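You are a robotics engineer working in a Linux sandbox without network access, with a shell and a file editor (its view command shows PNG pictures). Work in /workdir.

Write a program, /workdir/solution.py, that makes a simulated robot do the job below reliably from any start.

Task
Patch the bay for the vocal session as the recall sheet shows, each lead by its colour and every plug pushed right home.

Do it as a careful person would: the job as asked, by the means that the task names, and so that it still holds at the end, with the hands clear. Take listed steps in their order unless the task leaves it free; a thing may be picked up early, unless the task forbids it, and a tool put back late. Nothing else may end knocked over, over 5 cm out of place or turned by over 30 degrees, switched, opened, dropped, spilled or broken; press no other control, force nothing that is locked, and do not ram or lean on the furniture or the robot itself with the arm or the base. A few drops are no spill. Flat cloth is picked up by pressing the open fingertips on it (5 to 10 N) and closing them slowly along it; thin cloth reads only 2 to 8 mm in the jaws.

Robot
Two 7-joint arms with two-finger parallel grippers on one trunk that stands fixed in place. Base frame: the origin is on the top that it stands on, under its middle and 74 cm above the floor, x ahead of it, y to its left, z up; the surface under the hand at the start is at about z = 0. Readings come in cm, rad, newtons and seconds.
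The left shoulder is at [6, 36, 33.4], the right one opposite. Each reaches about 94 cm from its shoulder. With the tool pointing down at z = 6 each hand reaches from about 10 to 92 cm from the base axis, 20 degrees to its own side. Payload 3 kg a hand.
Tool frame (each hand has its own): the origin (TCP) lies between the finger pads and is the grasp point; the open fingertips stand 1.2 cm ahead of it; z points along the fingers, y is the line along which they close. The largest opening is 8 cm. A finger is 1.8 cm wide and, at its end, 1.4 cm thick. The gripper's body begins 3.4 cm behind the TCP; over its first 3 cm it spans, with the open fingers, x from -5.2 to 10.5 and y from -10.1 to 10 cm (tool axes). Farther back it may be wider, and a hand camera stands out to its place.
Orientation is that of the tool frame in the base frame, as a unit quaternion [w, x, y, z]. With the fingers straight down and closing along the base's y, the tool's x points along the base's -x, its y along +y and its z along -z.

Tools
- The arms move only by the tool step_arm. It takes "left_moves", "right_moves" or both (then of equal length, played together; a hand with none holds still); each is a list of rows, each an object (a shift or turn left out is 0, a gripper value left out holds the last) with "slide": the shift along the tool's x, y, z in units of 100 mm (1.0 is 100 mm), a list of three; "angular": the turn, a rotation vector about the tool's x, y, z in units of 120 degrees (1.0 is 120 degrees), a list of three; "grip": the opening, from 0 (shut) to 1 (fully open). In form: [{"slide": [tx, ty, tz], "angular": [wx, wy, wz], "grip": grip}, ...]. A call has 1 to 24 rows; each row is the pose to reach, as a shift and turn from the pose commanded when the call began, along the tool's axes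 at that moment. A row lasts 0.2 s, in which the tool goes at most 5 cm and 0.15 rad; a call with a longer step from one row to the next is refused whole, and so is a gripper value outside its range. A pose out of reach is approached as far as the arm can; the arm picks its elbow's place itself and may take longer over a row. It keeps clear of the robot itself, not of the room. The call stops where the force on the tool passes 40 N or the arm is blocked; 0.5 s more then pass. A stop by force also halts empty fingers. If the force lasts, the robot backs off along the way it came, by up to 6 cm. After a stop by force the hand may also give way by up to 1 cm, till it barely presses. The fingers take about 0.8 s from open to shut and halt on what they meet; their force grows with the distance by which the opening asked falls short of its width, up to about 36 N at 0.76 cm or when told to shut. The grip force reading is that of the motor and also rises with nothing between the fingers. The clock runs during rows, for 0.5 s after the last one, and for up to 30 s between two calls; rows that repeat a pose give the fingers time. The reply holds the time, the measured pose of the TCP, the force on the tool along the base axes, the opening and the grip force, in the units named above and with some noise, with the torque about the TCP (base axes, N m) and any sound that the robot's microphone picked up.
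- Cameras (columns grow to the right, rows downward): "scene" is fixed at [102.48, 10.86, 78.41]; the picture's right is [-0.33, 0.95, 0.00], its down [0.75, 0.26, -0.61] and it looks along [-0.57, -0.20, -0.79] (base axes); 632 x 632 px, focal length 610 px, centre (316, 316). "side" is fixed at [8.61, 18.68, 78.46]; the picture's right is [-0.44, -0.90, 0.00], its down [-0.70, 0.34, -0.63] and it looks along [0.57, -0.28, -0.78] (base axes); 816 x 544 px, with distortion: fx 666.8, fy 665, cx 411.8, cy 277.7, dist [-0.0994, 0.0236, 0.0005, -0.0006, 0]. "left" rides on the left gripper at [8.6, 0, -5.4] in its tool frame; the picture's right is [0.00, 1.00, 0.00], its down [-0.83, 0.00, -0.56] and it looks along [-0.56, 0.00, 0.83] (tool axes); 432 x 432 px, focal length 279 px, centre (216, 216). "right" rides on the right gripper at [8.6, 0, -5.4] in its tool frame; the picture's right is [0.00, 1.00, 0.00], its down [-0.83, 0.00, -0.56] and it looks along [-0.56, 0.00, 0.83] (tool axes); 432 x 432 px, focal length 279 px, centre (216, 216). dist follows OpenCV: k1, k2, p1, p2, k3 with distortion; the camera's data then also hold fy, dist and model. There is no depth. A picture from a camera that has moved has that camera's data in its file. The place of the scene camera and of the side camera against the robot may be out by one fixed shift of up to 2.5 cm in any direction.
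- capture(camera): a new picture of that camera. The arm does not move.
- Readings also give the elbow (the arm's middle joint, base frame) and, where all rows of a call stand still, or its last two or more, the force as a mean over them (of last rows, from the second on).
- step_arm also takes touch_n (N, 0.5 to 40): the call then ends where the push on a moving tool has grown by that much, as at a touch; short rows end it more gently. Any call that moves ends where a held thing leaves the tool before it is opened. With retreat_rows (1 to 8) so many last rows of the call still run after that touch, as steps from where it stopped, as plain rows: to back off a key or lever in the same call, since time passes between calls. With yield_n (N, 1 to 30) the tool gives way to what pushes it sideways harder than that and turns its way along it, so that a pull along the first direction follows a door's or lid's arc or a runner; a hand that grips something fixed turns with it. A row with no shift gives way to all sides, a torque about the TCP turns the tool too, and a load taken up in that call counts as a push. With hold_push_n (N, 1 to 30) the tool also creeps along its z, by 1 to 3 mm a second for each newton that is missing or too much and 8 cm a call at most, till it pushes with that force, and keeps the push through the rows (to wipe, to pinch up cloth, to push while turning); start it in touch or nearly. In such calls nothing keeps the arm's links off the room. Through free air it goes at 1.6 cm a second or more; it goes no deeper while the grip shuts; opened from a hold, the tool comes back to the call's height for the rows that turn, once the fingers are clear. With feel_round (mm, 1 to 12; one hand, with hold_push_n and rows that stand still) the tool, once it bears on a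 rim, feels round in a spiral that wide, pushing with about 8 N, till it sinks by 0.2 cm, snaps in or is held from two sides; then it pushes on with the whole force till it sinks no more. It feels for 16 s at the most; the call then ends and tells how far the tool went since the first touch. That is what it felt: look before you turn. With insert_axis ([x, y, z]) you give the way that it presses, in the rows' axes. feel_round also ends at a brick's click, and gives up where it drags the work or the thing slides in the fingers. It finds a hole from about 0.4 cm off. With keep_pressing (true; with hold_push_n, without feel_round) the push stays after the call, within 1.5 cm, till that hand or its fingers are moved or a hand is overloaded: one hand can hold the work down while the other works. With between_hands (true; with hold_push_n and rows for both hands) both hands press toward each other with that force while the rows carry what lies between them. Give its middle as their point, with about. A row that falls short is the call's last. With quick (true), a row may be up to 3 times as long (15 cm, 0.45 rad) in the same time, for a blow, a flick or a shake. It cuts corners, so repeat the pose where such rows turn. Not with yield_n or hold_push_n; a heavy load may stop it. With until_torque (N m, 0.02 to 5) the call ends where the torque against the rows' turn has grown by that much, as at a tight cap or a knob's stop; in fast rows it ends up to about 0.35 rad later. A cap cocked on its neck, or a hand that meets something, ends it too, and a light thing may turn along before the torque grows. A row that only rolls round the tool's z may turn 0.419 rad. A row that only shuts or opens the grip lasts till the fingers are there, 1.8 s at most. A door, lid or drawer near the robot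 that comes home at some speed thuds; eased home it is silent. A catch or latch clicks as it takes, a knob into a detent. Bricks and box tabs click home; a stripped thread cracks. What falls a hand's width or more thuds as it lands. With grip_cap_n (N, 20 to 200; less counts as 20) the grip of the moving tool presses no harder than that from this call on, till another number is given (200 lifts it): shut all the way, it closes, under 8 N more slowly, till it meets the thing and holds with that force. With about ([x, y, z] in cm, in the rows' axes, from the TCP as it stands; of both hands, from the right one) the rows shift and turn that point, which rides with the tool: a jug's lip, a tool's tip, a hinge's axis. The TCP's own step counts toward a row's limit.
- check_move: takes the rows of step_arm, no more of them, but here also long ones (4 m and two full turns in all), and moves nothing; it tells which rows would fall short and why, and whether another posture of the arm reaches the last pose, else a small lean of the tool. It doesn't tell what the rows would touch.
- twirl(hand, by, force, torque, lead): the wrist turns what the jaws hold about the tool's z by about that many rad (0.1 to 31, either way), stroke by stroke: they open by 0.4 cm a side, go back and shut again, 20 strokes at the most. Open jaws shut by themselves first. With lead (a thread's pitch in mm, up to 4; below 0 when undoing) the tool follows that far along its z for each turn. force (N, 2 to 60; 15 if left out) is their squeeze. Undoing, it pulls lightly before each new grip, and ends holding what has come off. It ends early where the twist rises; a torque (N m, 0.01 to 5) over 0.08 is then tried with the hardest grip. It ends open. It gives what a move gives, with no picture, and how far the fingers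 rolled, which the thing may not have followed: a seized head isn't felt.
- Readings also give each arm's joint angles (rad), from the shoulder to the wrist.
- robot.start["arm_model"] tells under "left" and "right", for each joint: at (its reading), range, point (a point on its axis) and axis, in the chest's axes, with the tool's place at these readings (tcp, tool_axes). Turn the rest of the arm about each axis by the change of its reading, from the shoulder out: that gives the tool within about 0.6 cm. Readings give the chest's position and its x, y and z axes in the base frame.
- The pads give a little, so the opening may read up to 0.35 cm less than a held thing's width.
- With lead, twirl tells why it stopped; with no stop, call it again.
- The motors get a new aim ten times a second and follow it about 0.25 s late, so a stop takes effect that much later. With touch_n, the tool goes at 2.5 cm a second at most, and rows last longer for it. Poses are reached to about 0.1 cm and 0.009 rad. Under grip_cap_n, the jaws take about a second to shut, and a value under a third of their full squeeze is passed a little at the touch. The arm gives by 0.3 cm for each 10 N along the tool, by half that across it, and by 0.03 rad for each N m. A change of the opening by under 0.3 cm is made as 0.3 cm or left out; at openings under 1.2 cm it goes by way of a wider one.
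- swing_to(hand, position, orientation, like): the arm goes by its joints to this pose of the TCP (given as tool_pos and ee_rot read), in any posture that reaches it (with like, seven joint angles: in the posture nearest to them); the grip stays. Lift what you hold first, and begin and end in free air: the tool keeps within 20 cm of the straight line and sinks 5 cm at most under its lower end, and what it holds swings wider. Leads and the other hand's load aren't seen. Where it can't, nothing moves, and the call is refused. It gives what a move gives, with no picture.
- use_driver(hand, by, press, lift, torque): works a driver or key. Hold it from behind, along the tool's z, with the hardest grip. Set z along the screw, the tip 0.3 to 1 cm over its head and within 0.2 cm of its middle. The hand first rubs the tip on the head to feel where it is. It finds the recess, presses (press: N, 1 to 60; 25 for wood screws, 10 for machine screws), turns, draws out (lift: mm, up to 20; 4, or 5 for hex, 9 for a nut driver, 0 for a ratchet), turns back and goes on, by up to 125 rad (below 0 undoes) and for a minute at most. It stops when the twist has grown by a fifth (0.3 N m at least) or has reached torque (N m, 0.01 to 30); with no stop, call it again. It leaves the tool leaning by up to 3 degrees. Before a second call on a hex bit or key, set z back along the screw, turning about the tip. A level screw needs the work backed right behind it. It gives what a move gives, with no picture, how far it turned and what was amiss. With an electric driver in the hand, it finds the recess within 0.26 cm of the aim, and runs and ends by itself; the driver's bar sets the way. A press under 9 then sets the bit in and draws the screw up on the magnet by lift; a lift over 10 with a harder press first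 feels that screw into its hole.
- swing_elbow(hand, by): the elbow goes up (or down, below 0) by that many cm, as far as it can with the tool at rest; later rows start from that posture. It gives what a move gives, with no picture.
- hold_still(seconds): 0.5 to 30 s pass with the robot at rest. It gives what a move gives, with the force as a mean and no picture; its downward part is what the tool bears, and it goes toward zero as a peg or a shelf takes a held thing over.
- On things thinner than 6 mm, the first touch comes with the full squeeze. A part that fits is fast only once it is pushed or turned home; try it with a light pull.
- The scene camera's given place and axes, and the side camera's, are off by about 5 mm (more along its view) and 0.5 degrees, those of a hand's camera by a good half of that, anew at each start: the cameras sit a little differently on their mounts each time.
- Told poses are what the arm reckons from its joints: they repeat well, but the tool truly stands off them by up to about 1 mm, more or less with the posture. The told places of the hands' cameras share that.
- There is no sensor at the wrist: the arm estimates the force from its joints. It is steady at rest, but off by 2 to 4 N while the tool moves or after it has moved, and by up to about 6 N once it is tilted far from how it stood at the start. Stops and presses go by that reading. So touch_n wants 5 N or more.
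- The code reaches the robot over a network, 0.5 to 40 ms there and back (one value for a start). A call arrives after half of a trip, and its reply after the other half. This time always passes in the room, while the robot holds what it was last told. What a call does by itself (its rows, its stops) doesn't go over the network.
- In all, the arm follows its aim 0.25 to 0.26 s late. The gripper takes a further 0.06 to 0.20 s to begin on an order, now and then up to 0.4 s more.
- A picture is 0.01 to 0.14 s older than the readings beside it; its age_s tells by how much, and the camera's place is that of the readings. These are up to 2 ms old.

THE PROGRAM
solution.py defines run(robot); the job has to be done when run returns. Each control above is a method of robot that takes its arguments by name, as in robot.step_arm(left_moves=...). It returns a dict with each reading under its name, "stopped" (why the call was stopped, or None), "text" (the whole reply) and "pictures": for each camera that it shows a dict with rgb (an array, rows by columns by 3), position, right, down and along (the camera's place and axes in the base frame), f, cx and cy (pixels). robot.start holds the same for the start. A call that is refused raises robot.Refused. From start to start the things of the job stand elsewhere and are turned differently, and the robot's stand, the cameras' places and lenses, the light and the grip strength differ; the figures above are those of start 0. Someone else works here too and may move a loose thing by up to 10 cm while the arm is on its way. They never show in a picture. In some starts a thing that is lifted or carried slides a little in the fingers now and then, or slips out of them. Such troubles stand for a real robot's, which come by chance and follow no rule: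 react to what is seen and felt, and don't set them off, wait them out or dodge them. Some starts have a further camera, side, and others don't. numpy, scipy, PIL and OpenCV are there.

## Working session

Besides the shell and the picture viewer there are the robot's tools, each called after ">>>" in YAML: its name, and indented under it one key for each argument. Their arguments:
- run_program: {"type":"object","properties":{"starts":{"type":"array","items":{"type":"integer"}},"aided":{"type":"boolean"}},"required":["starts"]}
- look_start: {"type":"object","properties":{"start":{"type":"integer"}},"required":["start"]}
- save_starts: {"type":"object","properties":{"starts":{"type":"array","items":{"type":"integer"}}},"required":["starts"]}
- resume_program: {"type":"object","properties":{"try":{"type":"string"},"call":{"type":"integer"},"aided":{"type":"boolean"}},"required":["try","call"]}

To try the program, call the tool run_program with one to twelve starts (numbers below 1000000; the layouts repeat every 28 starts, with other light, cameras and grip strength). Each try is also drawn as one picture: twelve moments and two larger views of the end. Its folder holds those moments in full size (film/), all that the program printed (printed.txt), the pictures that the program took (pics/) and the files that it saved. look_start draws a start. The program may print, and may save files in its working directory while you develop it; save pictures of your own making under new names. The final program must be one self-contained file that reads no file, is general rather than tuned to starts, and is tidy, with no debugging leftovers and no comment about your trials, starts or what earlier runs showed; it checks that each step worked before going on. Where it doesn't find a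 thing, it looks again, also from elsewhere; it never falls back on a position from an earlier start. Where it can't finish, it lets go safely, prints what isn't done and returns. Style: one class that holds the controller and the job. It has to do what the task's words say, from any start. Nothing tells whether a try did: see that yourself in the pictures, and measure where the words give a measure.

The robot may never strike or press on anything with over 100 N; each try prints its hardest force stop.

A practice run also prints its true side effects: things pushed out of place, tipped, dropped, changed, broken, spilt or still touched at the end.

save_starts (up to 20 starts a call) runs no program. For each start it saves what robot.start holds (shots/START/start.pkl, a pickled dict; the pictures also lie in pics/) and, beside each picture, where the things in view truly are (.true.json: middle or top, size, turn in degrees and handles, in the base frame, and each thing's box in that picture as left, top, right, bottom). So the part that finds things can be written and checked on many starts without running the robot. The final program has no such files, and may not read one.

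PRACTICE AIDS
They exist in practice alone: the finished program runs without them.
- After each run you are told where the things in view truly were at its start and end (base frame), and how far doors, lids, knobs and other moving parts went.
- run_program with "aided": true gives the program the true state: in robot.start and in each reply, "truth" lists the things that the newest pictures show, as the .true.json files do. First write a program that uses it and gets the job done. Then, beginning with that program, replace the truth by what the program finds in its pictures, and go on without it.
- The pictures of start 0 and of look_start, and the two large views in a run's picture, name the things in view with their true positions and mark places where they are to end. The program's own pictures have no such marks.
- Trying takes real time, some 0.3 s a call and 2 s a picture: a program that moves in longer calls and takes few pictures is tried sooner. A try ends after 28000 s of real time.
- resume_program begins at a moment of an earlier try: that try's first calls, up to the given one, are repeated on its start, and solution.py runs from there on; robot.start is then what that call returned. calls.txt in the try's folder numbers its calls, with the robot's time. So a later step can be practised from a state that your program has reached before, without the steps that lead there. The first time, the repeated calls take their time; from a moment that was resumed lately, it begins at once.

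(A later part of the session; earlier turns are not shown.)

```bash
cd /workdir/dev; wc src/*; cat build.sh; cat src/00_head.py
```

```text
  279  1751 12227 src/00_head.py
  243  1462 13015 src/10_motion.py
  226  1303 12401 src/20_look.py
  222  1566 13106 src/30_plugs.py
  201  1581 12586 src/40_plan.py
  286  1855 15957 src/50_hands.py
  159   819  7859 src/90_tail.py
 1616 10337 87151 total
cd /workdir/dev; cat src/*.py > sol.py
if [ "$1" = final ]; then cp sol.py ../solution.py; else cat sol.py dbg.py $@ > ../solution.py; fi
python3 -m py_compile ../solution.py
"""Patches a jack bay as its recall sheet shows.

Lengths are in cm. A pose is a 4x4 matrix. A plug is a 2x3 array: its shoulder (where
the metal shaft meets the barrel) and its axis (from the tip toward the cable).
A socket is (row, column); a heading is in degrees from the bay's front.
"""
import itertools
from collections import Counter
from types import SimpleNamespace

import cv2
import numpy as np
from numpy.linalg import inv, norm
from scipy.optimize import least_squares
from scipy.spatial.transform import Rotation

HANDS = ("left", "right")
X, Y, Z = np.eye(3)

# The leads: hue (degrees) and its tolerance for each colour, and the plug's profile.
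HUES = {"red": (0, 12), "orange": (24, 11), "yellow": (49, 13), "green": (135, 35),
        "purple": (272, 28), "white": None}
SHAFT, BARREL, RELIEF = 3.0, 2.8, 1.0
TIP_R, SHAFT_R, BARREL_R = 0.18, 0.315, 0.69
NUT = 0.15  # height of a plug's shoulder over the bay when it is home
GIVE = 0.13  # how far a plug's tip seems to sink into the bay's top under a push
HOME = 0.3  # a plug that is seen to stand out of its socket by more is not home
STEPS = 20  # the most steps spent on one lead
DOUBTFUL, LIKELY, SURE = 0.46, 0.57, 0.67  # how well a plug fits the pictures
OPEN = 2.0  # the fingers' opening round a plug
SNAG = 13  # a push or pull (N) that shows the moving hand has met something
FELL_SHORT = "the arm fell short"
STEEP, USUAL, FLAT = 28, 44, 66  # slants of the hand to an upright plug: the least, the usual and the most

# Samples of half a plug's outline: place (along, sideways), normal (likewise), radius of an end face.
WHOLE_PLUG = np.array([(-SHAFT, 0, -1, 0, TIP_R)] * 2
                      + [(along, SHAFT_R, 0, 1, 0) for along in np.linspace(-2.4, -0.4, 6)]
                      + [(0, side, -1, 0, BARREL_R) for side in (0.1, 0.25, 0.4, 0.52)]
                      + [(along, BARREL_R, 0, 1, 0) for along in np.linspace(0.25, BARREL - 0.25, 8)]
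                      + [(BARREL, side, 1, 0, BARREL_R) for side in (0.52, 0.58)]
                      + [(BARREL + along, 0.45 - 0.13 * along, 0, 1, 0) for along in (0.45, 0.65, 0.85)])
METAL = np.tile(WHOLE_PLUG[:, 0] < 0, 2)
PLUG_END = np.array([(-SHAFT, side, -1, 0, TIP_R) for side in (0.02, 0.06, 0.1)]
                    + [(-SHAFT + along, TIP_R + 0.45 * along, -0.46, 0.89, 0) for along in (0.06, 0.12, 0.18, 0.24)]
                    + [(along, SHAFT_R, 0, 1, 0) for along in np.linspace(-2.6, -0.3, 5)]
                    + [(0, side, -1, 0, BARREL_R) for side in np.linspace(0.4, 0.6, 6)]
                    + [(along, BARREL_R, 0, 1, 0) for along in np.linspace(0.15, 1, 6)])

# Balls along a plug and its cable: place, radius and how much it matters not to touch them.
PLUG_BALLS = np.array([[-2.6, -1.7, -0.8, 0.5, 1.4, 2.3, 3.4, 4.5, 6, 8, 11, 14],
                       [SHAFT_R] * 3 + [BARREL_R] * 3 + [0.42] + [0.25] * 5,
                       [4, 4, 4, 8, 8, 8, 12, 4, 2, 1, 0.6, 0.3]])

# The bay: its frame lies amid the sockets' mouths, with y toward the lettered row.
REAR, FRONT = 0, 1
SOCKETS = np.array([[[(3.5 - column) * 3.1, (row - 0.5) * 4.2, 0] for column in range(8)]
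                    for row in (REAR, FRONT)])
BAY_HEIGHT = 5.0
BAY_BOX = np.array([[-13.4, -5.5, -10], [13.4, 5.5, 0]])
CABLE_BOX = np.array([[-16, -8, -10], [17, 8, 17]])  # where the patched cables arch
WALL_BOX = np.array([[-150, -99, -10], [150, -37, 150]])

# The sheet: its frame lies mid lower edge, with x to the reader's right and y up the page.
DOTS = np.array([[[(column - 3.5) * 4.457, height, 0] for column in range(8)]
                 for height in (21.25, 15.2)])
SHEET_SLOPE = 60
SHEET_BOX = np.array([[-22, 0, -15], [22, 31.5, 0.8]])

# What the arms keep out of: the mast between them and all beyond the work area.
ROOM_BOXES = np.array([[[-10, -5, 0], [9, 6, 120]], [[100, -99, 0], [150, 15, 35]]])
LINK_R = 7
PARK_PLACE = np.array([32, 44, 45])  # of the left hand; the right one parks opposite
PARK_BOX = np.array([[-25, 28, 36], [39, 60, 90]])

# The hand as boxes in the tool frame; the finger is the one on +y, shut.
FINGER_BOXES = np.array([[[-0.9, 0, -0.8], [0.9, 1.4, 1.2]], [[-1, 0.3, -1.7], [1, 2.0, -0.8]],
                         [[-1, 0.8, -3.4], [1, 2.6, -1.7]]])
BODY_BOXES = np.array([[[-2.2, -10.1, -7], [2.2, 10.1, -3.4]], [[-3, -10.1, -11], [3, 10.1, -7]],
                       [[-5.2, -1.8, -8.3], [-2, 1.8, -4.7]], [[7.4, -1.6, -6.3], [10.2, 1.6, -4.9]],
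                       [[7.4, -1.6, -8.8], [11.3, 1.6, -6.3]], [[2, -1, -10], [8, 1, -7.5]],
                       [[-4.6, -4.6, -22], [4.6, 4.6, -11]]])


def unit(v):
    return v / (norm(v, axis=-1, keepdims=True) + 1e-12)


def pose(position=(0, 0, 0), axes=np.eye(3)):
    result = np.eye(4)
    result[:3, :3], result[:3, 3] = axes, position
    return result


def turn(axis, degrees):
    return pose(axes=Rotation.from_rotvec(axis * np.radians(degrees)).as_matrix())


def frame(position, z, x):
    """The pose with this z axis, and its x axis as near to the given one as can be."""
    y = unit(np.cross(z, x))
    return pose(position, np.stack([np.cross(y, unit(z)), y, unit(z)], axis=1))


def transform(poses, points):
    """Points moved by one pose, or a list of points moved by each of many poses."""
    if poses.ndim == 2:
        return points @ poses[:3, :3].T + poses[:3, 3]
    return points @ poses[:, :3, :3].transpose(0, 2, 1) + poses[:, None, :3, 3]


def moved(by, plug):
    return np.array([transform(by, plug[0]), by[:3, :3] @ plug[1]])


def middle(plug):
    """The middle of a plug's barrel."""
    return plug[0] + BARREL / 2 * plug[1]


def other_side(plug, plugs, side):
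    """To which side (1 or -1) a plug's cable loops back, for a hand that comes from this side."""
    other = max(plugs, key=lambda other: norm(other[0] - plug[0]))
    return np.sign([1, 8] @ (other - plug) @ np.cross(side, plug[1]))


def rotation_vector(poses):
    return Rotation.from_matrix(poses[..., :3, :3]).as_rotvec()


def wrapped(degrees):
    return (degrees + 180) % 360 - 180


def lattice(*axes):
    return np.stack(np.meshgrid(*axes, indexing="ij"), axis=-1).reshape(-1, len(axes))


def ramp(value, low, high):
    return np.clip((value - low) / (high - low), 0, 1)


def box_gap(points, box):
    """Distance of points from a box; below zero inside it."""
    out = np.maximum(box[0] - points, points - box[1])
    return norm(np.maximum(out, 0), axis=-1) + np.minimum(out.max(axis=-1), 0)


def hand_boxes(opening):
    finger = FINGER_BOXES + opening / 2 * Y
    return np.concatenate([finger, np.sort(finger * [1, -1, 1], axis=1), BODY_BOXES])


def box_points(box, spacing):
    points = lattice(*(np.linspace(low, high, 3 + int((high - low) / spacing)) for low, high in box.T))
    return points[box_gap(points, box) > -0.01]


def camera_pose(picture):
    return frame(picture["position"], np.array(picture["along"]), np.array(picture["right"]))


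def project(view, points):
    local = transform(inv(view.camera), points)
    return view.focal * local[..., :2] / np.maximum(local[..., 2:], 1e-3) + view.centre


def sample(image, pixels):
    """The image's values at these pixels; zero outside it."""
    flat = np.clip(pixels.reshape(-1, 2), -9, 9999).astype(np.float32)
    padded = np.pad(flat, ((0, -len(flat) % 1024), (0, 0))).reshape(-1, 1024, 2)
    values = cv2.remap(image.astype(np.float32, copy=False), padded, None, cv2.INTER_LINEAR)
    return values.reshape(-1, *image.shape[2:])[:len(flat)].reshape(pixels.shape[:-1] + image.shape[2:])


def blur(image, sigma):
    return cv2.GaussianBlur(image.astype(np.float32), (0, 0), sigma)


def disc(radius):
    return cv2.getStructuringElement(cv2.MORPH_ELLIPSE, (2 * int(radius) + 1,) * 2)


def pixels_per_cm(view, point):
    return view.focal[0] / max(transform(inv(view.camera), point)[2], 8)


def against_ground(view, scale):
    """The log ratio of each pixel's colours to those of its surroundings."""
    ground = cv2.medianBlur(view.raw, 2 * int(3 * scale) + 1) + np.float32(10)
    return np.log((blur(view.raw, 0.7) + 10) / ground)


def colour_map(view, colour, scale):
    """How much each pixel looks like a lead of this colour (0 to 1), at scale pixels per cm."""
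    hue, saturation, value = cv2.split(cv2.cvtColor(blur(view.rgb, 0.7), cv2.COLOR_RGB2HSV))
    if HUES[colour]:
        centre, tolerance = HUES[colour]
        off = abs((hue - centre + 180) % 360 - 180) / tolerance
        return ramp(off, 1.15, 0.75) * ramp(saturation, 0.22, 0.48) * ramp(value, 0.05, 0.12)
    ratio = against_ground(view, scale)
    light = ratio.mean(axis=2) + 3 * np.clip(blur(ratio[..., 0] - ratio[..., 2], 1), 0, 0.05)
    peak = np.clip(cv2.dilate(light, disc(0.3 * scale)), 0.33, 0.8)
    burnt_out = ramp(view.raw.min(axis=2), 215, 240)
    return ramp(light / peak, 0.2, 0.6) * np.maximum(ramp(saturation, 0.32, 0.22), burnt_out)


def outline(plugs, eye, samples=WHOLE_PLUG):
    """Points on each plug's outline as seen from the eye, and their outward normals."""
    along, sideways, lengthwise, outward, rim = np.vstack([samples, samples * [1, -1, 1, -1, 1]]).T[..., None]
    shoulder, axis = plugs[:, None, 0], plugs[:, None, 1]
    spine = shoulder + along * axis
    sight = unit(spine - eye)
    slant = (sight * axis).sum(axis=-1, keepdims=True)
    across = unit(np.cross(axis, shoulder - eye))
    bulge = -np.sign(slant) * lengthwise * np.sqrt(np.maximum(rim ** 2 - sideways ** 2, 0))
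    return (spine + sideways * across + bulge * np.cross(across, axis),
            lengthwise * unit(axis - slant * sight) + outward * across)


def grip(slant):
    """The tool's pose in the frame of a plug (z to its tip) that the pads hold at this slant."""
    angle = np.radians(slant)
    offset = 1.2 * np.sin(angle) + 0.9 * abs(np.cos(angle)) - BARREL_R
    return pose([offset, 0, -np.interp(slant, [30, 45, 90], [2.35, 2.28, 1.5])]) @ turn(Y, -slant)


def cheapest(options):
    return min(filter(None, options), key=lambda option: option.cost, default=None)


def straight_path(start, goals, pace):
    """Poses that lead straight through the goals, no more than this far apart."""
    path = []
    for first, last in zip([start, *goals], goals):
        change = inv(first) @ last
        spin = rotation_vector(change)
        steps = 1 + int(max(norm(change[:3, 3]) / pace, norm(spin) / min(pace / 12, 0.14)))
        path += [first @ pose(t * change[:3, 3], Rotation.from_rotvec(t * spin).as_matrix())
                 for t in np.arange(1, steps + 1) / steps]
    return path


def slant_of(held):
    return np.degrees(np.arctan2(-held[1, 0], -held[1, 2]))


def held_at(slant):
    """A plug in the tool frame, as the pads hold it at this slant."""
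    return moved(inv(grip(slant)), [0 * Z, -Z])


class PatchJob:
    """The controller of both arms and the job.

    A step that goes wrong raises RuntimeError; a move for which there is no way raises
    LookupError, with nothing moved.
    """

    def __init__(self, robot):
        self.robot = robot
        self.readings = dict(robot.start)
        self.random = np.random.default_rng(0)
        self.arms = {hand: self.arm_model(hand) for hand in HANDS}
        self.aim = {hand: self.tool(hand) for hand in HANDS}
        self.grey = {name: np.full(3, 128.0) for name in robot.start["pictures"]}
        self.correction = {name: np.eye(4) for name in robot.start["pictures"]}
        self.mount = {hand: inv(self.tool(hand)) @ camera_pose(robot.start["pictures"][hand]) for hand in HANDS}
        self.parked = set()
        self.bay = None
        self.bay_for = {}  # the bay's pose as each arm reckons it
        self.sheet = None
        self.patch = {}  # colour: (rear socket, front socket)
        self.proud = {}  # socket: how far its plug stands out of it; 0 once it has snapped home
        self.jammed = set()  # sockets whose plug has to come out again
        self.detours = Counter()  # how often a lead has been moved to be easier to take
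        self.sounds = ""  # what has been heard in this step
        self.setbacks = dict.fromkeys(HUES, 0)  # steps in a row that went wrong
        self.loose = {colour: [] for colour in HUES}  # plugs last seen out of the sockets
```

```bash
cd /workdir/dev; cat src/40_plan.py
```

```text
    # ---------------------------------------------------------------- planning

    def out(self, colour):
        """How many of a lead's plugs are out of the sockets."""
        return sum(socket not in self.proud for socket in self.patch[colour])

    def anchor(self, colour, socket=None):
        """Where a lead is tethered by a plug in another socket than this one, if it is."""
        ends = [end for end in self.patch[colour] if end in self.proud and end != socket]
        return self.socket_place(ends[0]) if ends else None

    def seat_pose(self, hand, held, socket, heading, proud=0):
        """The tool's pose that stands the held plug in a socket, with the hand on this side."""
        upright = frame(self.socket_place(socket, hand) + proud * Z, -Z, self.direction(heading))
        return upright @ inv(frame(held[0], -held[1], X - Z))

    def lead_in(self, colour, socket, heading):
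        """The way to just over a socket, as shifts (poses) from where the tool ends up.

        A free lead comes in low from the front, so that its other plug ends up leaning on the
        bay. A tethered plug goes round the front of the arches and comes straight down, since a
        cable that meets its shaft gets caught under its shoulder; after a setback it comes down
        slantwise, to nudge aside what lies over the socket.
        """
        front, side, over = self.direction(0), self.direction(heading), (SHAFT + 1.1) * Z
        if self.anchor(colour, socket) is None:
            return np.array([pose(12 * front + 11 * Z), pose(10 * front + over), pose(over)])
        beside = 4.5 * side + (15.5 if socket[0] == REAR else 10) * Z
        ahead = max(6 - SOCKETS[socket][1] - beside @ front, 0) * front
        lower = 2.5 * side + 7.3 * Z if self.setbacks[colour] % 3 == 2 else 0.4 * side + beside[2] * 0.75 * Z
        return np.array([pose(beside + ahead), pose(beside), pose(lower), pose(over)])

    def choose_seat(self, colour, hand, held, socket, posture):
        """The best side for the hand at a socket, and the posture from which to come in.

        Where the hand cannot go all the way down as it holds the plug, the seat is staged:
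        the plug goes in half way and is then taken more steeply.
        """
        def in_the_way(tools):
            return (self.crowding(tools, 1.6, self.seated_plug(socket))
                    + np.where(self.hand_gap(tools, OPEN) > 0.3, 0, np.inf))

        anchor = self.anchor(colour, socket)
        tethered = anchor is not None
        free = np.arange(-30, 31, 5) if socket[0] == FRONT else np.array([-110, -100, -90, -80, 80, 90, 100, 110])
        headings = np.arange(-150, 151, 10) if tethered else free
        tools = np.array([self.seat_pose(hand, held, socket, heading) for heading in headings])
        steep = tools @ frame(held[0], -held[1], X - Z) @ grip(STEEP)
        ways = np.stack([self.lead_in(colour, socket, heading)[:2] for heading in headings], axis=1) @ tools
        angles, cost = self.postures(hand, tools)
        if tethered:
            near, near_cost = self.postures(hand, tools, posture)
            angles, cost = np.where((near_cost < cost + 2)[:, None], near, angles), np.minimum(near_cost, cost + 2)
        angles, way_cost = self.postures(hand, np.concatenate(ways), np.tile(angles, (2, 1)))
        direct, staged = in_the_way(tools), 2 + np.maximum(in_the_way(pose(1.1 * Z) @ tools), in_the_way(steep))
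        cost += way_cost.reshape(2, -1).max(axis=0) / 2 + np.minimum(direct, staged)
        if tethered:
            harmless = 175 + 6 * norm(self.socket_place(socket) - anchor)
            twist = abs(self.twist(hand, posture, angles, anchor, socket))
            cost += np.interp(twist - harmless, [0, 100, 300], [0, 25, 40])
            cost += 10 * ramp(abs(angles - posture).max(axis=1), 2.3, 3)
        cost += abs(headings) / (12 if socket[0] == FRONT else 80)
        best = cost.argmin()
        return SimpleNamespace(cost=cost[best], heading=headings[best], staged=staged[best] < direct[best],
                               angles=angles[best])

    def twist(self, hand, start, ends, anchor, socket):
        """How far the cable is twisted on the way to each posture over a socket; much twist throws a loop."""
        tools = self.forward(hand, np.linspace(start, ends, 12).reshape(-1, 7))[0]
        turned = np.diff(self.heading(tools[:, :3, 1]).reshape(12, -1), axis=0)
        swept = self.heading(self.socket_place(socket) - anchor) - self.heading(tools[0, :3, 3] - anchor)
        return wrapped(turned).sum(axis=0) - 2 * wrapped(swept)

    def grasps(self, hand, plug, hold, opening=OPEN, skew=0):
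        """The ways for a hand to take a plug with this hold; fingers that come askew turn it as they shut."""
        pads = pose(hold[2, 3] * Z)
        approach = pads @ turn(X, skew) @ inv(pads) @ hold
        opening += 2.5 * abs(np.tan(np.radians(skew)))
        upright = plug[1, 2] > 0.7
        natural = frame(plug[0], -plug[1], self.direction(0) if upright else Z)
        rolls = np.arange(-180, 180, 7.5)
        frames = np.array([natural @ turn(Z, roll) for roll in rolls])
        clear = self.hand_gap(frames @ approach, opening) > -0.3
        if not clear.any():
            return []
        rolls, frames = rolls[clear], frames[clear]
        tools = frames @ approach
        backs = unit(frames[:, :3, 0] + (2 if self.over_bay(plug) and upright else 0.2) * plug[1])
        starts = np.array([pose(9 * back) for back in backs]) @ tools
        angles, cost = self.postures(hand, tools)
        angles, start_cost = self.postures(hand, starts, angles)
        crowding = self.crowding(tools, opening, plug)
        cost += start_cost / 2 + crowding + abs(rolls) / (6 if not upright else 60 if self.over_bay(plug) else 10)
        cost += np.where(self.hand_gap(starts, opening) > 1, 0, np.inf)
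        return [SimpleNamespace(cost=cost[k], crowding=crowding[k], hand=hand, plug=plug, hold=hold, approach=approach,
                                opening=opening, side=frames[k, :3, 0], back=backs[k], angles=angles[k])
                for k in np.flatnonzero(np.isfinite(cost))]

    def over_bay(self, plug):
        x, y, _ = transform(inv(self.bay), middle(plug))
        return abs(x) < BAY_BOX[1, 0] and y < BAY_BOX[1, 1]

    def choose_grasp(self, colour, plugs, socket=None, slants=(44, 51, 60, 70), makeshifts=((0, 0),)):
        """The best way to take one of these plugs: for a socket, or just to lay it elsewhere.

        A makeshift hold stays so far shy of the usual depth and comes at the plug so many degrees askew.
        """
        options = []
        for (shy, skew), (rank, slant), hand in itertools.product(makeshifts, enumerate(slants), self.bay_for):
            handicap = rank * (rank + 1) + 15 * shy + abs(skew) / 5
            if cheapest(options) and cheapest(options).cost < handicap:
                continue
            hold = pose(shy * X + abs(skew) / 100 * Z) @ grip(slant)
            grasps = [grasp for plug in plugs for grasp in self.grasps(hand, plug, hold, skew=skew)
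                      if grasp.crowding < (25 if self.over_bay(plug) else 8)]
            for grasp in grasps:
                grasp.cost += handicap + (hand in self.parked) + self.random.uniform(0, 2 * self.setbacks[colour])
            for _ in range(3 if socket and self.anchor(colour, socket) is not None else 1):
                grasp = cheapest(grasps)
                grasps = [other for other in grasps if other.side @ grasp.side < 0.8]
                if grasp and socket:
                    seat = self.choose_seat(colour, hand, held_at(slant), socket, grasp.angles)
                    grasp.cost, grasp.socket, grasp.heading = grasp.cost + seat.cost, socket, seat.heading
                options.append(grasp)
        return cheapest(grasp for grasp in options if grasp and grasp.cost < 60)

    def choose_first(self, colour, plug, plugs):
        """The best way to begin a free lead with this one of its plugs, and the socket for it."""
        rear, front = self.patch[colour]
        options = []
        for socket in [front] if (FRONT, rear[1]) in self.proud else [front, rear]:
            grasp = self.choose_grasp(colour, [plug], socket)
            if grasp:
                hang = 5 * other_side(plug, plugs, grasp.side) * turn(Z, grasp.heading)[:3, 0]
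                grasp.cost += self.second_cost(colour, socket, hang)
                options += [grasp] if grasp.cost < 90 else []
        return cheapest(options)

    def choose_with_room(self, colour, plugs):
        """The best way to begin a free lead if no loose plug were in the way."""
        loose, self.loose = self.loose, {}
        grasp = cheapest(self.choose_first(colour, plug, plugs) for plug in plugs)
        self.loose = loose
        return grasp

    def second_cost(self, colour, first, hang):
        """The cost of the second plug, if it hangs so from the first and comes to lean on the bay's front."""
        x, y, _ = SOCKETS[first] + hang
        if y < -0.5:
            return np.inf
        leaning = moved(self.bay, [[x, BAY_BOX[1, 1] + 1.4, SHAFT - BAY_HEIGHT], unit(Z - 0.3 * Y)])
        self.proud[first] = 0
        grasp = self.choose_grasp(colour, [leaning], self.patch[colour][first[0] == REAR], slants=[44])
        del self.proud[first]
        return (grasp.cost if grasp else 50) + 25 * ramp(abs(x), 11, 15)

    def choose_spot(self, colour, grasp):
        """A plug's frame where it has room on the table and a hand can take it, and the posture to lay it there."""
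        anchor, own = self.anchor(colour), grasp.plug
        yaws = np.arange(-30, 31, 15) if anchor is None else [-95, -70, 70, 95]
        spots = np.array([frame(transform(self.bay, np.array([x, y, BARREL_R - BAY_HEIGHT])), -self.direction(yaw), Z)
                          for x, y, yaw in lattice(np.arange(-26, 26, 1.5), [10, 12, 15, 18], yaws)])
        laid = np.stack([spots[:, :3, 3], -spots[:, :3, 2]], axis=1)
        cost = norm(laid - own, axis=2) @ [0.4, 1] + self.random.uniform(0, 1 + 2 * self.setbacks[colour], len(laid))
        body = transform(spots, np.outer([2, 0, -1.5, -3], Z))
        for plug in sum(self.loose.values(), []):
            if norm(middle(plug) - middle(own)) > 1.2:
                lead = plug[0] + np.outer(np.arange(-SHAFT, 17), plug[1])
                cost += 10 * ramp(norm(body[:, :, None] - lead, axis=3).min(axis=(1, 2)), 4, 1.5)
        if anchor is None:
            others = [plug for plug in self.loose[colour] if plug is not own] or [own]
            cost += [8 * (other_side(plug, others, Z) * other_side(own, others, Z) < 0) for plug in laid]
        else:
            cost += np.interp(norm(laid[:, 0] + 8 * laid[:, 1] - anchor, axis=1), [13, 19, 30], [0, 17, 300])
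        cost[np.minimum(self.hand_gap(spots @ grip(44), 3), self.hand_gap(spots @ grasp.hold, 3)) < -0.3] += 100
        spots, cost = spots[np.argsort(cost)[:250]], np.sort(cost)[:250]
        angles, awkward = self.postures(grasp.hand, spots @ grasp.hold, None if anchor is None else grasp.angles)
        cost += awkward + self.crowding(spots @ grasp.hold, OPEN, own) + self.crowding(spots @ grip(44), OPEN, own) / 2
        if anchor is not None:  # a long turn would wind the cable round the fingers
            turned = rotation_vector(inv(self.forward(grasp.hand, grasp.angles[None])[0]) @ spots @ grasp.hold)
            cost += 60 * ramp(norm(turned, axis=1), 2, 3)
        for hand, yaw in itertools.product(self.bay_for, (-10, 10)):
            cost += np.minimum(self.postures(hand, spots @ turn(X, yaw) @ grip(44))[1], 10) / 2
        return spots[cost.argmin()], angles[cost.argmin()]

    def choose_relay(self, colour, plugs):
        """The best way to lay a lead elsewhere; its cost includes that of beginning the lead from there."""
        options = []
        for plug in plugs:
            grasp = self.choose_grasp(colour, [plug], None, (90, 70, 110, 45), lattice([0, 0.3], [0, -30, 30, -52, 52]))
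            if grasp:
                grasp.spot, grasp.end_angles = self.choose_spot(colour, grasp)
                if self.out(colour) == 2:
                    laid = moved(grasp.spot, [0 * Z, -Z])
                    self.loose[colour] = [laid if other is plug else other for other in plugs]
                    then = self.choose_first(colour, laid, self.loose[colour])
                    self.loose[colour] = plugs
                    grasp.cost += then.cost if then else 90
                options.append(grasp)
        return cheapest(options)
```

```bash
cd /workdir/dev; cat src/50_hands.py
```

```text
    # ---------------------------------------------------------------- handling plugs

    def holds_plug(self, hand):
        return 0.95 < self.opening(hand) < 1.6

    def check_hold(self, hand):
        if not self.holds_plug(hand):
            raise RuntimeError("no plug is in the fingers")

    def reach(self, colour, grasp):
        """Puts the open fingers round a plug and tells where it is in the tool frame."""
        def tool_for(plug, back):
            return frame(plug[0] + back * grasp.back, -plug[1], grasp.side) @ grasp.approach

        hand = grasp.hand
        self.set_fingers(hand, 2.6)
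        self.travel(hand, grasp.angles)
        self.move_freely(hand, tool_for(grasp.plug, 3), pace=1.5)
        plug = grasp.plug if self.socket_of(grasp.plug) else self.confirm(colour, hand, grasp.plug, grasp.side)
        self.set_fingers(hand, grasp.opening)
        self.move(hand, *(tool_for(plug, back) for back in (2.5, 0.6, 0.35, 0.2, 0.1, 0, 0)), pace=1, touch_n=18)
        return moved(inv(self.tool(hand)), plug)

    def pick(self, colour, grasp):
        """Takes a plug, loose or in a socket, by its barrel and tells how it sits in the tool frame."""
        hand, held = grasp.hand, self.reach(colour, grasp)
        if norm(transform(grasp.approach, held[0])) > 0.6:
            raise RuntimeError("the fingers met something on the way to the plug")
        self.set_fingers(hand, 0)
        self.proud.pop(self.socket_of(grasp.plug), None)
        if grasp.opening > OPEN and self.opening(hand) > 1.35:  # a plug that lies askew needs room to turn
            self.snags(hand, self.shifted(hand, 2 * (grasp.back + Z)), pace=0.5, force=25)
            self.set_fingers(hand, 0)
        self.check_hold(hand)
        self.loose[colour] = []
        held = moved(inv(grasp.hold) @ grasp.approach, held)
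        return np.array([held[0] * [1, 0, 1], unit(held[1] * [1, 0, 1])])

    def lift(self, colour, grasp, socket=None):
        """Lifts a plug on its way to a socket or the table; a free lead has to come clear of the bay altogether."""
        hand, front, over_bay = grasp.hand, self.direction(0), self.over_bay(grasp.plug)
        if self.out(colour) == 2:
            height, ahead = (31, 22) if over_bay else (7.5, 14)
        else:
            height, ahead = (7.5, 12) if socket is None else (9, 7) if socket[0] == FRONT else (18, -9)
        _, y, z = transform(inv(self.bay), self.aim[hand][:3, 3])
        top = max(height, 18) if over_bay else height
        way = [self.shifted(hand, (up - z) * Z + max(out - y, 0) * front) @ self.wrist_relief(hand)
               for up, out in ((top, y), (top, min(ahead, 7)), (height, ahead))]
        if z < 8:
            self.move_freely(hand, self.shifted(hand, 4 * Z if over_bay else 5 * Z + 1.5 * front * (y < 9)), pace=2)
        for heading in (0, 90, -90, 0):
            caught = self.snags(hand, *way, force=SNAG + 2)
            self.check_hold(hand)
            if not caught:
                return
            self.snags(hand, self.shifted(hand, 5 * self.direction(heading) - 3 * Z))
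        raise RuntimeError("the hand or the lead is caught")

    def stand_up(self, hand, goal):
        """Rolls the wrist toward a posture on the spot, so that the lead hangs clear of the others."""
        angles, arm = self.joints(hand), self.arms[hand]
        roll = np.clip((goal - angles)[[4, 6]] @ [np.cos(goal[5]), 1], -np.pi, np.pi)
        angles[6] = np.clip(angles[6] + roll, arm.low[6] + 0.15, arm.high[6] - 0.15)
        tool = self.forward(hand, angles[None])[0]
        angles, cost = self.postures(hand, pose(max(0, 19 - tool[0, 2, 3]) * Z) @ tool, angles)
        self.swing(hand, angles[np.isfinite(cost)])

    def straighten(self, colour, hand, held):
        """Stands the plug on the bay's rim and turns the fingers about it to the usual slant."""
        def tool_at(lean, slant):
            return upright @ turn(Y, lean) @ pose(-(SHAFT + along) * Z) @ turn(Y, -slant) @ pose(-([1, along] @ held))

        slant, along, anchor = slant_of(held), (0.7 * Z - held[0]) @ held[1], self.anchor(colour)
        x = transform(inv(self.bay), self.aim[hand][:3, 3])[0]
        tip = transform(self.bay_for[hand], np.array([np.clip(x, -11, 11), 4.2, NUT]))
        upright, lean = frame(tip, -Z, self.direction(0)), max(slant - FLAT, -5)
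        way = [pose(out * self.direction(0) + up * Z) @ tool_at(lean, slant)
               for out, up in ((10 if anchor is None else 3, 8), (2, 1.5), (0, 1.5), (0, 0.4))]
        angles, cost = self.postures(hand, np.array(way), None if anchor is None else self.joints(hand))
        if not np.isfinite(cost).all():
            return held
        self.glide(hand, angles[0])
        self.move_freely(hand, *way, pace=1.5)
        self.push(hand, 10)
        self.push(hand, 12, straight_path(self.aim[hand], [tool_at(-5, slant - lean - 5), tool_at(-5, USUAL)], 0.6))
        self.move_freely(hand, self.shifted(hand, 2 * Z), self.shifted(hand, 8 * Z + 3 * self.direction(0)), pace=1.5)
        return self.held_plug(hand, moved(inv(tool_at(0, USUAL)) @ tool_at(0, slant), held))

    def carry(self, colour, hand, held, socket):
        """Brings the held plug over a socket; tells how it sits then, and how it is to go in if it can."""
        for attempt in range(5):
            seat = self.choose_seat(colour, hand, held, socket, self.joints(hand))
            if attempt < 3 and slant_of(held) > USUAL + 9 and (
                    seat.cost > 10 + self.choose_seat(colour, hand, held_at(USUAL), socket, self.joints(hand)).cost):
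                held = self.straighten(colour, hand, self.held_plug(hand, held))
                continue
            if not np.isfinite(seat.cost):
                return held, None
            if self.out(colour) == 2 and not attempt:
                self.stand_up(hand, seat.angles)
            self.glide(hand, seat.angles)
            before, held = held, self.held_plug(hand, held)
            if norm(held - before) < 0.3:
                break
        seat.way = self.lead_in(colour, socket, seat.heading) @ self.seat_pose(hand, held, socket, seat.heading)
        if self.move(hand, *seat.way, pace=1.5) == FELL_SHORT:
            self.swing(hand, self.postures(hand, seat.way[-2:], seat.angles)[0])
        self.move_freely(hand, seat.way[-1], pace=1.5)
        return self.held_plug(hand, held, trust=0.1), seat

    def push(self, hand, force, tools=(), **options):
        """Pushes the held plug down, on the spot or through these poses; tells whether it was felt to sink."""
        felt = self.step(hand, (tools or [self.aim[hand]] * 10)[:24], hold_push_n=force,
                         insert_axis=(-self.aim[hand][2, :3]).tolist(), **options)
        self.check_hold(hand)
        return "it sank" in (felt or "")

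    def snapped(self):
        return self.sounds.rfind("snap") > self.sounds.rfind("pop")

    def standing_out(self, hand, held, socket):
        """How far the held plug stands out of the socket, if its shaft is in it."""
        return (transform(self.tool(hand), held[0]) - self.socket_place(socket, hand))[2]

    def enter(self, hand, held, socket, insist):
        """Pushes down a plug that is close over its socket, and tells whether its shaft seems to go in.

        One that stops a little low leans toward the camera, and feeling round would topple it.
        """
        self.push(hand, 11)
        depth = SHAFT - self.standing_out(hand, held, socket)
        if depth > (0.7 if insist else 0.38):
            return depth > 0.7
        sank = self.push(hand, 11, feel_round=3)
        return SHAFT - self.standing_out(hand, held, socket) > (0.65 if sank else 1.4)

    def stir(self, hand):
        """Pushes cables away from a socket, by leading the held plug round it."""
        self.snags(hand, *(self.shifted(hand, np.interp(heading, [0, 120, 480, 540], [0, 1.6, 1.6, 0])
                                        * self.direction(heading)) for heading in range(30, 541, 30)))

    def insert(self, hand, held, socket, seat):
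        """Sets the plug into the socket and pushes it home, if it can; tells how it sits in the fingers then.

        The camera is least sure how a plug leans toward or away from it, so after a miss the
        hand tries again farther forward and back, unless the plug is found to sit differently.
        """
        forward, others, jams = 0, itertools.cycle((0.4, -0.4, 0, 0.9, -0.9, 1.4)), 0
        for attempt in range(8):
            aside = pose(-forward * self.direction(seat.heading))
            over, close = (aside @ self.seat_pose(hand, held, socket, seat.heading, SHAFT + gap) for gap in (0.8, 0.15))
            self.move(hand, over, close, pace=0.5, touch_n=15)
            if self.enter(hand, held, socket, insist=attempt % 3 == 2):
                held = self.drive_home(hand, held, socket, seat)
            if self.proud.get(socket) == 0:
                break
            jammed, depth = socket in self.proud, SHAFT - self.standing_out(hand, held, socket)
            jams += jammed
            if jams == 4:
                self.jammed.add(socket)
                raise RuntimeError("the plug would not go home")
            self.proud.pop(socket, None)
            floor = moved(inv(self.tool(hand)), self.seated_plug(socket, hand)) if -0.4 < depth < 0.9 else None
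            self.move_freely(hand, self.shifted(hand, max(depth + 0.35, 0) * Z), pace=0.5)
            if jammed or attempt % 3 == 2:
                self.stir(hand)
            self.move_freely(hand, self.shifted(hand, 1.8 * Z), pace=1)
            before, held = held, self.held_plug(hand, held, floor=floor)
            if slant_of(held) > FLAT or depth > SHAFT - HOME and not jammed:
                break
            forward = 0 if jammed or norm([1, -SHAFT] @ (held - before)) > 0.4 else next(others)
        return held

    def drive_home(self, hand, held, socket, seat):
        """Pushes a plug on till it has snapped in and is right down; tells how it sits in the fingers then.

        Only a plug that is deep in its socket bears a push there, and only such a one is let go
        of, to be taken more steeply.
        """
        hard = 0
        for attempt in range(6):
            proud, snapped = self.standing_out(hand, held, socket), self.snapped()
            if snapped and -0.25 < proud < 0.1 or hard == 3 and not snapped:
                break
            if snapped or socket in self.proud or HOME < proud < (1.6 if attempt < 2 else 2):
                self.proud[socket] = proud = max(proud, HOME / 2)
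            elif proud < HOME or attempt > 2:
                break
            if socket in self.proud and (seat.staged or hard):
                self.set_fingers(hand, OPEN)
                self.move(hand, self.seat_pose(hand, held_at(STEEP), socket, seat.heading, proud), pace=0.5, touch_n=20)
                self.set_fingers(hand, 0)
                self.check_hold(hand)
                held = moved(inv(self.tool(hand)), self.seated_plug(socket, hand))
            else:
                self.move(hand, self.seat_pose(hand, held, socket, seat.heading, proud), pace=0.3, touch_n=15)
            hard += socket in self.proud or attempt > 0 and not seat.staged
            self.push(hand, (14, 27, 30)[min(hard, 2)], feel_round=3)
            if snapped:
                break
        if self.snapped():
            self.proud[socket] = 0
        return held

    def release(self, colour, hand):
        """Lets go of a plug in its socket and draws the hand out from among the cables."""
        self.set_fingers(hand, OPEN)
        away = unit(self.aim[hand][:3, 0] * [1, 1, 0])
        backward = self.out(colour) or transform(inv(self.bay), self.aim[hand][:3, 3])[1] > 0
        way = [(7, 4), (7, 12)] if backward else [(2, 4), (5, 11), (5, 20)]
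        for share in (1, 0.75, 0.5):
            tools = np.array([self.shifted(hand, share * back * away + up * Z) for back, up in way])
            if np.isfinite(self.postures(hand, tools, self.joints(hand))[1]).all():
                break
        if self.snags(hand, *tools):
            self.unhook(hand)

    def lay(self, colour, grasp):
        """Lays the held plug on the spot chosen for it."""
        hand, lying = grasp.hand, grasp.spot @ grasp.hold
        self.lift(colour, grasp)
        self.glide(hand, self.postures(hand, (pose(11 * Z) @ lying)[None], grasp.end_angles)[0][0])
        self.move_freely(hand, pose(4 * Z) @ lying, pace=2)
        self.move(hand, pose(0.2 * Z) @ lying, touch_n=15)
        self.set_fingers(hand, OPEN)
        self.loose[colour] = [moved(grasp.spot, [0 * Z, -Z])]
        self.move_freely(hand, self.shifted(hand, 12 * Z), pace=2, touch_n=SNAG)

    def relay(self, colour, grasp):
        """Lays a lead where a hand can take it for the bay."""
        self.pick(colour, grasp)
        self.lay(colour, grasp)

    def make_room(self, colour, wanted):
        """Pushes aside what lies against a plug, by spreading the fingers at its shaft or its cable."""
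        options = [grasp for hand, plug, along in itertools.product(self.bay_for, self.loose[colour], (3, -3))
                   for grasp in self.grasps(hand, plug, pose([0.12, 0, along]) @ grip(90), 1.3)]
        if not options:
            raise RuntimeError(f"no hand can take a {colour} plug")
        for grasp in options:
            grasp.cost += self.random.uniform(0, 2) + (3 if wanted and wanted.plug is not grasp.plug else 0)
        grasp = cheapest(options)
        self.reach(colour, grasp)
        self.set_fingers(grasp.hand, 6)
        self.move_freely(grasp.hand, self.shifted(grasp.hand, 12 * Z), pace=2)
        self.survey([other for other in self.patch if self.loose[other]])

    def rise(self, hand):
        """Takes an empty hand gently up into free air, and tells whether it got there."""
        away = unit(self.aim[hand][:3, 0] * [1, 1, 0])
        height = np.clip(26 - self.aim[hand][2, 3], 4, 20)
        tools = np.array([self.shifted(hand, height * (Z + 0.25 * way)) for way in (away, self.direction(0))])
        return not self.snags(hand, tools[np.minimum(self.hand_gap(tools, OPEN), 3).argmax()])

    def unhook(self, hand):
        """Frees a hand that has caught a cable: it sinks a little, steps aside and rises again."""
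        for heading in (0, 0, 90, -90, 180, 0):
            self.snags(hand, self.shifted(hand, -1.5 * Z), pace=0.5, force=20)
            aside = self.shifted(hand, 3 * turn(Z, heading)[:3, :3] @ unit(self.aim[hand][:3, 0] * [1, 1, 0]))
            if self.hand_gap(aside[None], 3)[0] > 0:
                self.snags(hand, aside, opening=3, pace=0.5)
            if self.rise(hand):
                return

    def set_down(self, hand):
        """Lowers a held plug to the table in front of the bay."""
        _, y, z = transform(inv(self.bay), self.aim[hand][:3, 3])
        up, ahead = max(16 - z, 0) * Z * (y < 6), max(12 - y, 0) * self.direction(0)
        if not self.snags(hand, self.shifted(hand, up), self.shifted(hand, up + ahead), pace=0.5):
            tools = np.array([self.shifted(hand, -down * Z) for down in range(40)])
            self.snags(hand, tools[max(np.argmax(self.hand_gap(tools, OPEN) < 2.5) - 1, 0)], pace=0.5)

    def recover(self):
        """Sets down a loose plug that is held, lets go and takes the working hand back into free air."""
        for hand in set(HANDS) - self.parked:
            self.aim[hand] = self.tool(hand)
            place = self.aim[hand][:3, 3]
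            if self.holds_plug(hand) and all(norm(middle(self.seated_plug(socket)) - place) > 2.5
                                             for socket in self.proud):
                self.set_down(hand)
            self.set_fingers(hand, max(self.opening(hand), OPEN))
            self.snags(hand, self.shifted(hand, -3 * self.aim[hand][:3, 2] + 2 * Z), pace=0.5)
            if not self.rise(hand):
                self.unhook(hand)
```

```bash
cd /workdir/dev; cat src/90_tail.py
```

```text
    # ---------------------------------------------------------------- the job

    def prepare(self, attempt):
        """Finds the bay and reads the sheet; each attempt begins with another camera."""
        for hand in HANDS:
            self.move_freely(hand, self.shifted(hand, max(0, 40 - self.aim[hand][2, 3]) * Z), opening=8)
        for hand in HANDS:
            self.park(hand)
        cameras = [name for name in ("scene", "side", "right", "left") if name in self.grey]
        for name in cameras[attempt:] + cameras[:attempt]:
            self.bay = self.spot_bay(self.look(name))
            if self.bay is not None:
                break
        else:
            raise RuntimeError("the bay was not found")
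        self.sheet = self.bay @ pose([0, -6, -BAY_HEIGHT]) @ turn(Z, 180) @ turn(X, SHEET_SLOPE)
        self.calibrate("left")
        self.read_sheet()
        self.calibrate("right")

    def locate(self, colour):
        """Finds a lead's loose plugs: where they should be, else on the table, else on the bay."""
        def as_noted():
            places = [middle(plug) for plug in self.loose[colour]]
            return places and self.find(colour, places[0], 9, places[0][2] + 1.5)

        def at_bay(x, y, z):
            return self.find(colour, transform(self.bay, np.array([x, y, z])), 12, 10)

        x = np.mean([SOCKETS[socket][0] for socket in self.patch[colour]])
        if not (as_noted() or at_bay(x, 7, -1)):
            self.survey([colour])
            return as_noted() or at_bay(9, 1, 1) or at_bay(-9, 1, 1)
        return self.loose[colour]

    def reseat(self, colour, socket):
        """Pushes home a plug that stands out of its socket; failing that, it counts as jammed."""
        self.jammed.add(socket)
        grasp = self.choose_grasp(colour, [self.seated_plug(socket)], slants=(STEEP, 42))
        if grasp is None:
            raise RuntimeError("no hand can push its plug home")
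        held = self.pick(colour, grasp)
        self.proud[socket] = max(self.standing_out(grasp.hand, held, socket), HOME)
        self.push(grasp.hand, 30)
        self.drive_home(grasp.hand, held, socket, SimpleNamespace(heading=self.heading(grasp.side), staged=False))
        self.jammed.remove(socket)
        self.release(colour, grasp.hand)

    def plug_in(self, colour, grasp):
        """Takes a plug and puts it home; if it comes to sit badly in the fingers, it is laid down instead."""
        hand, held = grasp.hand, self.pick(colour, grasp)
        self.lift(colour, grasp, grasp.socket)
        held, seat = self.carry(colour, hand, held, grasp.socket)
        if seat and self.insert(hand, held, grasp.socket, seat):
            return self.release(colour, hand)
        grasp.plug, grasp.hold = moved(self.tool(hand), held), inv(frame(held[0], -held[1], X - Z))
        grasp.angles = self.joints(hand)
        grasp.spot, grasp.end_angles = self.choose_spot(colour, grasp)
        self.lay(colour, grasp)
        raise RuntimeError("the plug could not be set in as it was held")

    def replug(self, colour, socket, target):
        """Draws a plug out and high up and sets it in the target socket, so that its lead falls differently."""
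        self.jammed.discard(socket)
        plug, proud = self.seated_plug(socket), self.proud.pop(socket)
        grasp = self.choose_grasp(colour, [plug], target) if target else self.choose_relay(colour, [plug])
        self.proud[socket] = proud
        if grasp is None:
            raise RuntimeError("no hand can draw its plug out")
        (self.plug_in if target else self.relay)(colour, grasp)

    def advance(self, colour):
        """Takes the next step that a lead needs."""
        rear, front = self.patch[colour]
        for socket in (front, rear):
            if self.proud.get(socket):
                return self.replug(colour, socket, socket) if socket in self.jammed else self.reseat(colour, socket)
        if self.out(colour) == 2:
            return self.begin_lead(colour)
        return self.finish_lead(colour, *((rear, front) if front in self.proud else (front, rear)))

    def begin_lead(self, colour):
        """Plugs in a lead's first plug, or first makes that easier; after setbacks it tries each way in turn."""
        plugs, setbacks = self.locate(colour), self.setbacks[colour] % 4
        if not plugs:
            raise RuntimeError(f"the {colour} lead was not found")
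        ways = {self.plug_in: setbacks < 2 and cheapest(self.choose_first(colour, plug, plugs) for plug in plugs)}
        if not ways[self.plug_in] or ways[self.plug_in].cost > 12:
            ways[self.relay] = setbacks < 3 and self.choose_relay(colour, plugs)
            ways[self.make_room] = self.choose_with_room(colour, plugs)
        costs = {way: grasp.cost + (way != self.plug_in) * (8 + 20 * self.detours[colour, way])
                 for way, grasp in ways.items() if grasp}
        way = min(costs, key=costs.get, default=self.make_room)
        self.detours[colour, way] += 1
        way(colour, ways.get(way))

    def finish_lead(self, colour, socket, other):
        """Plugs in a lead's second plug; if that cannot be taken, it moves it or the first."""
        plugs, setbacks = self.locate(colour), self.setbacks[colour] % 4
        grasp = setbacks < 2 and self.choose_grasp(colour, plugs, socket)
        if grasp:
            return self.plug_in(colour, grasp)
        grasp = setbacks < 3 and self.choose_relay(colour, plugs)
        self.detours[colour, socket] += 1
        if grasp and self.detours[colour, socket] % 3:
            return self.relay(colour, grasp)
        self.detours[colour, self.replug] += 1
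        return self.replug(colour, other, (None, other, socket)[self.detours[colour, self.replug] % 3])

    def unfinished(self):
        """The leads still to do; short spans come first, so that the longer ones arch over them."""
        def span(colour):
            (_, rear), (_, front) = self.patch[colour]
            return abs(rear - front), rear

        return [colour for colour in sorted(self.patch, key=span)
                if any(self.proud.get(socket) != 0 for socket in self.patch[colour])]

    def attempt(self, step, *arguments):
        """Takes a step and tells whether it worked; if not, it lets go and backs off."""
        try:
            step(*arguments)
            return True
        except (RuntimeError, LookupError, ValueError) as trouble:
            print(f"Setback: {trouble}")
            if step != self.recover:
                self.attempt(self.recover)
            return False

    def patch_leads(self):
        """Works on each lead until it is home; one that gives trouble waits till the others are done."""
        steps = dict.fromkeys(self.patch, 0)
        while self.unfinished():
            colour = min(self.unfinished(), key=lambda colour: steps[colour] // 6)
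            if steps[colour] == STEPS:
                return
            steps[colour] += 1
            self.sounds = ""
            worked = self.attempt(self.advance, colour)
            self.setbacks[colour] = 0 if worked else self.setbacks[colour] + 1
            if not worked or "pop" in self.sounds or not self.unfinished():
                self.attempt(self.inspect)

    def work(self):
        if any(self.attempt(self.prepare, attempt) for attempt in range(3)):
            self.attempt(self.survey, list(self.patch))
            self.patch_leads()
        for hand in HANDS:
            self.attempt(self.park, hand)
        if not self.patch:
            print("Not done: the bay or its recall sheet could not be made out.")
        elif self.unfinished():
            print("Not done: these leads are not home:", ", ".join(self.unfinished()))
        else:
            print("Done: the bay is patched as the recall sheet shows.")


def run(robot):
    PatchJob(robot).work()
```

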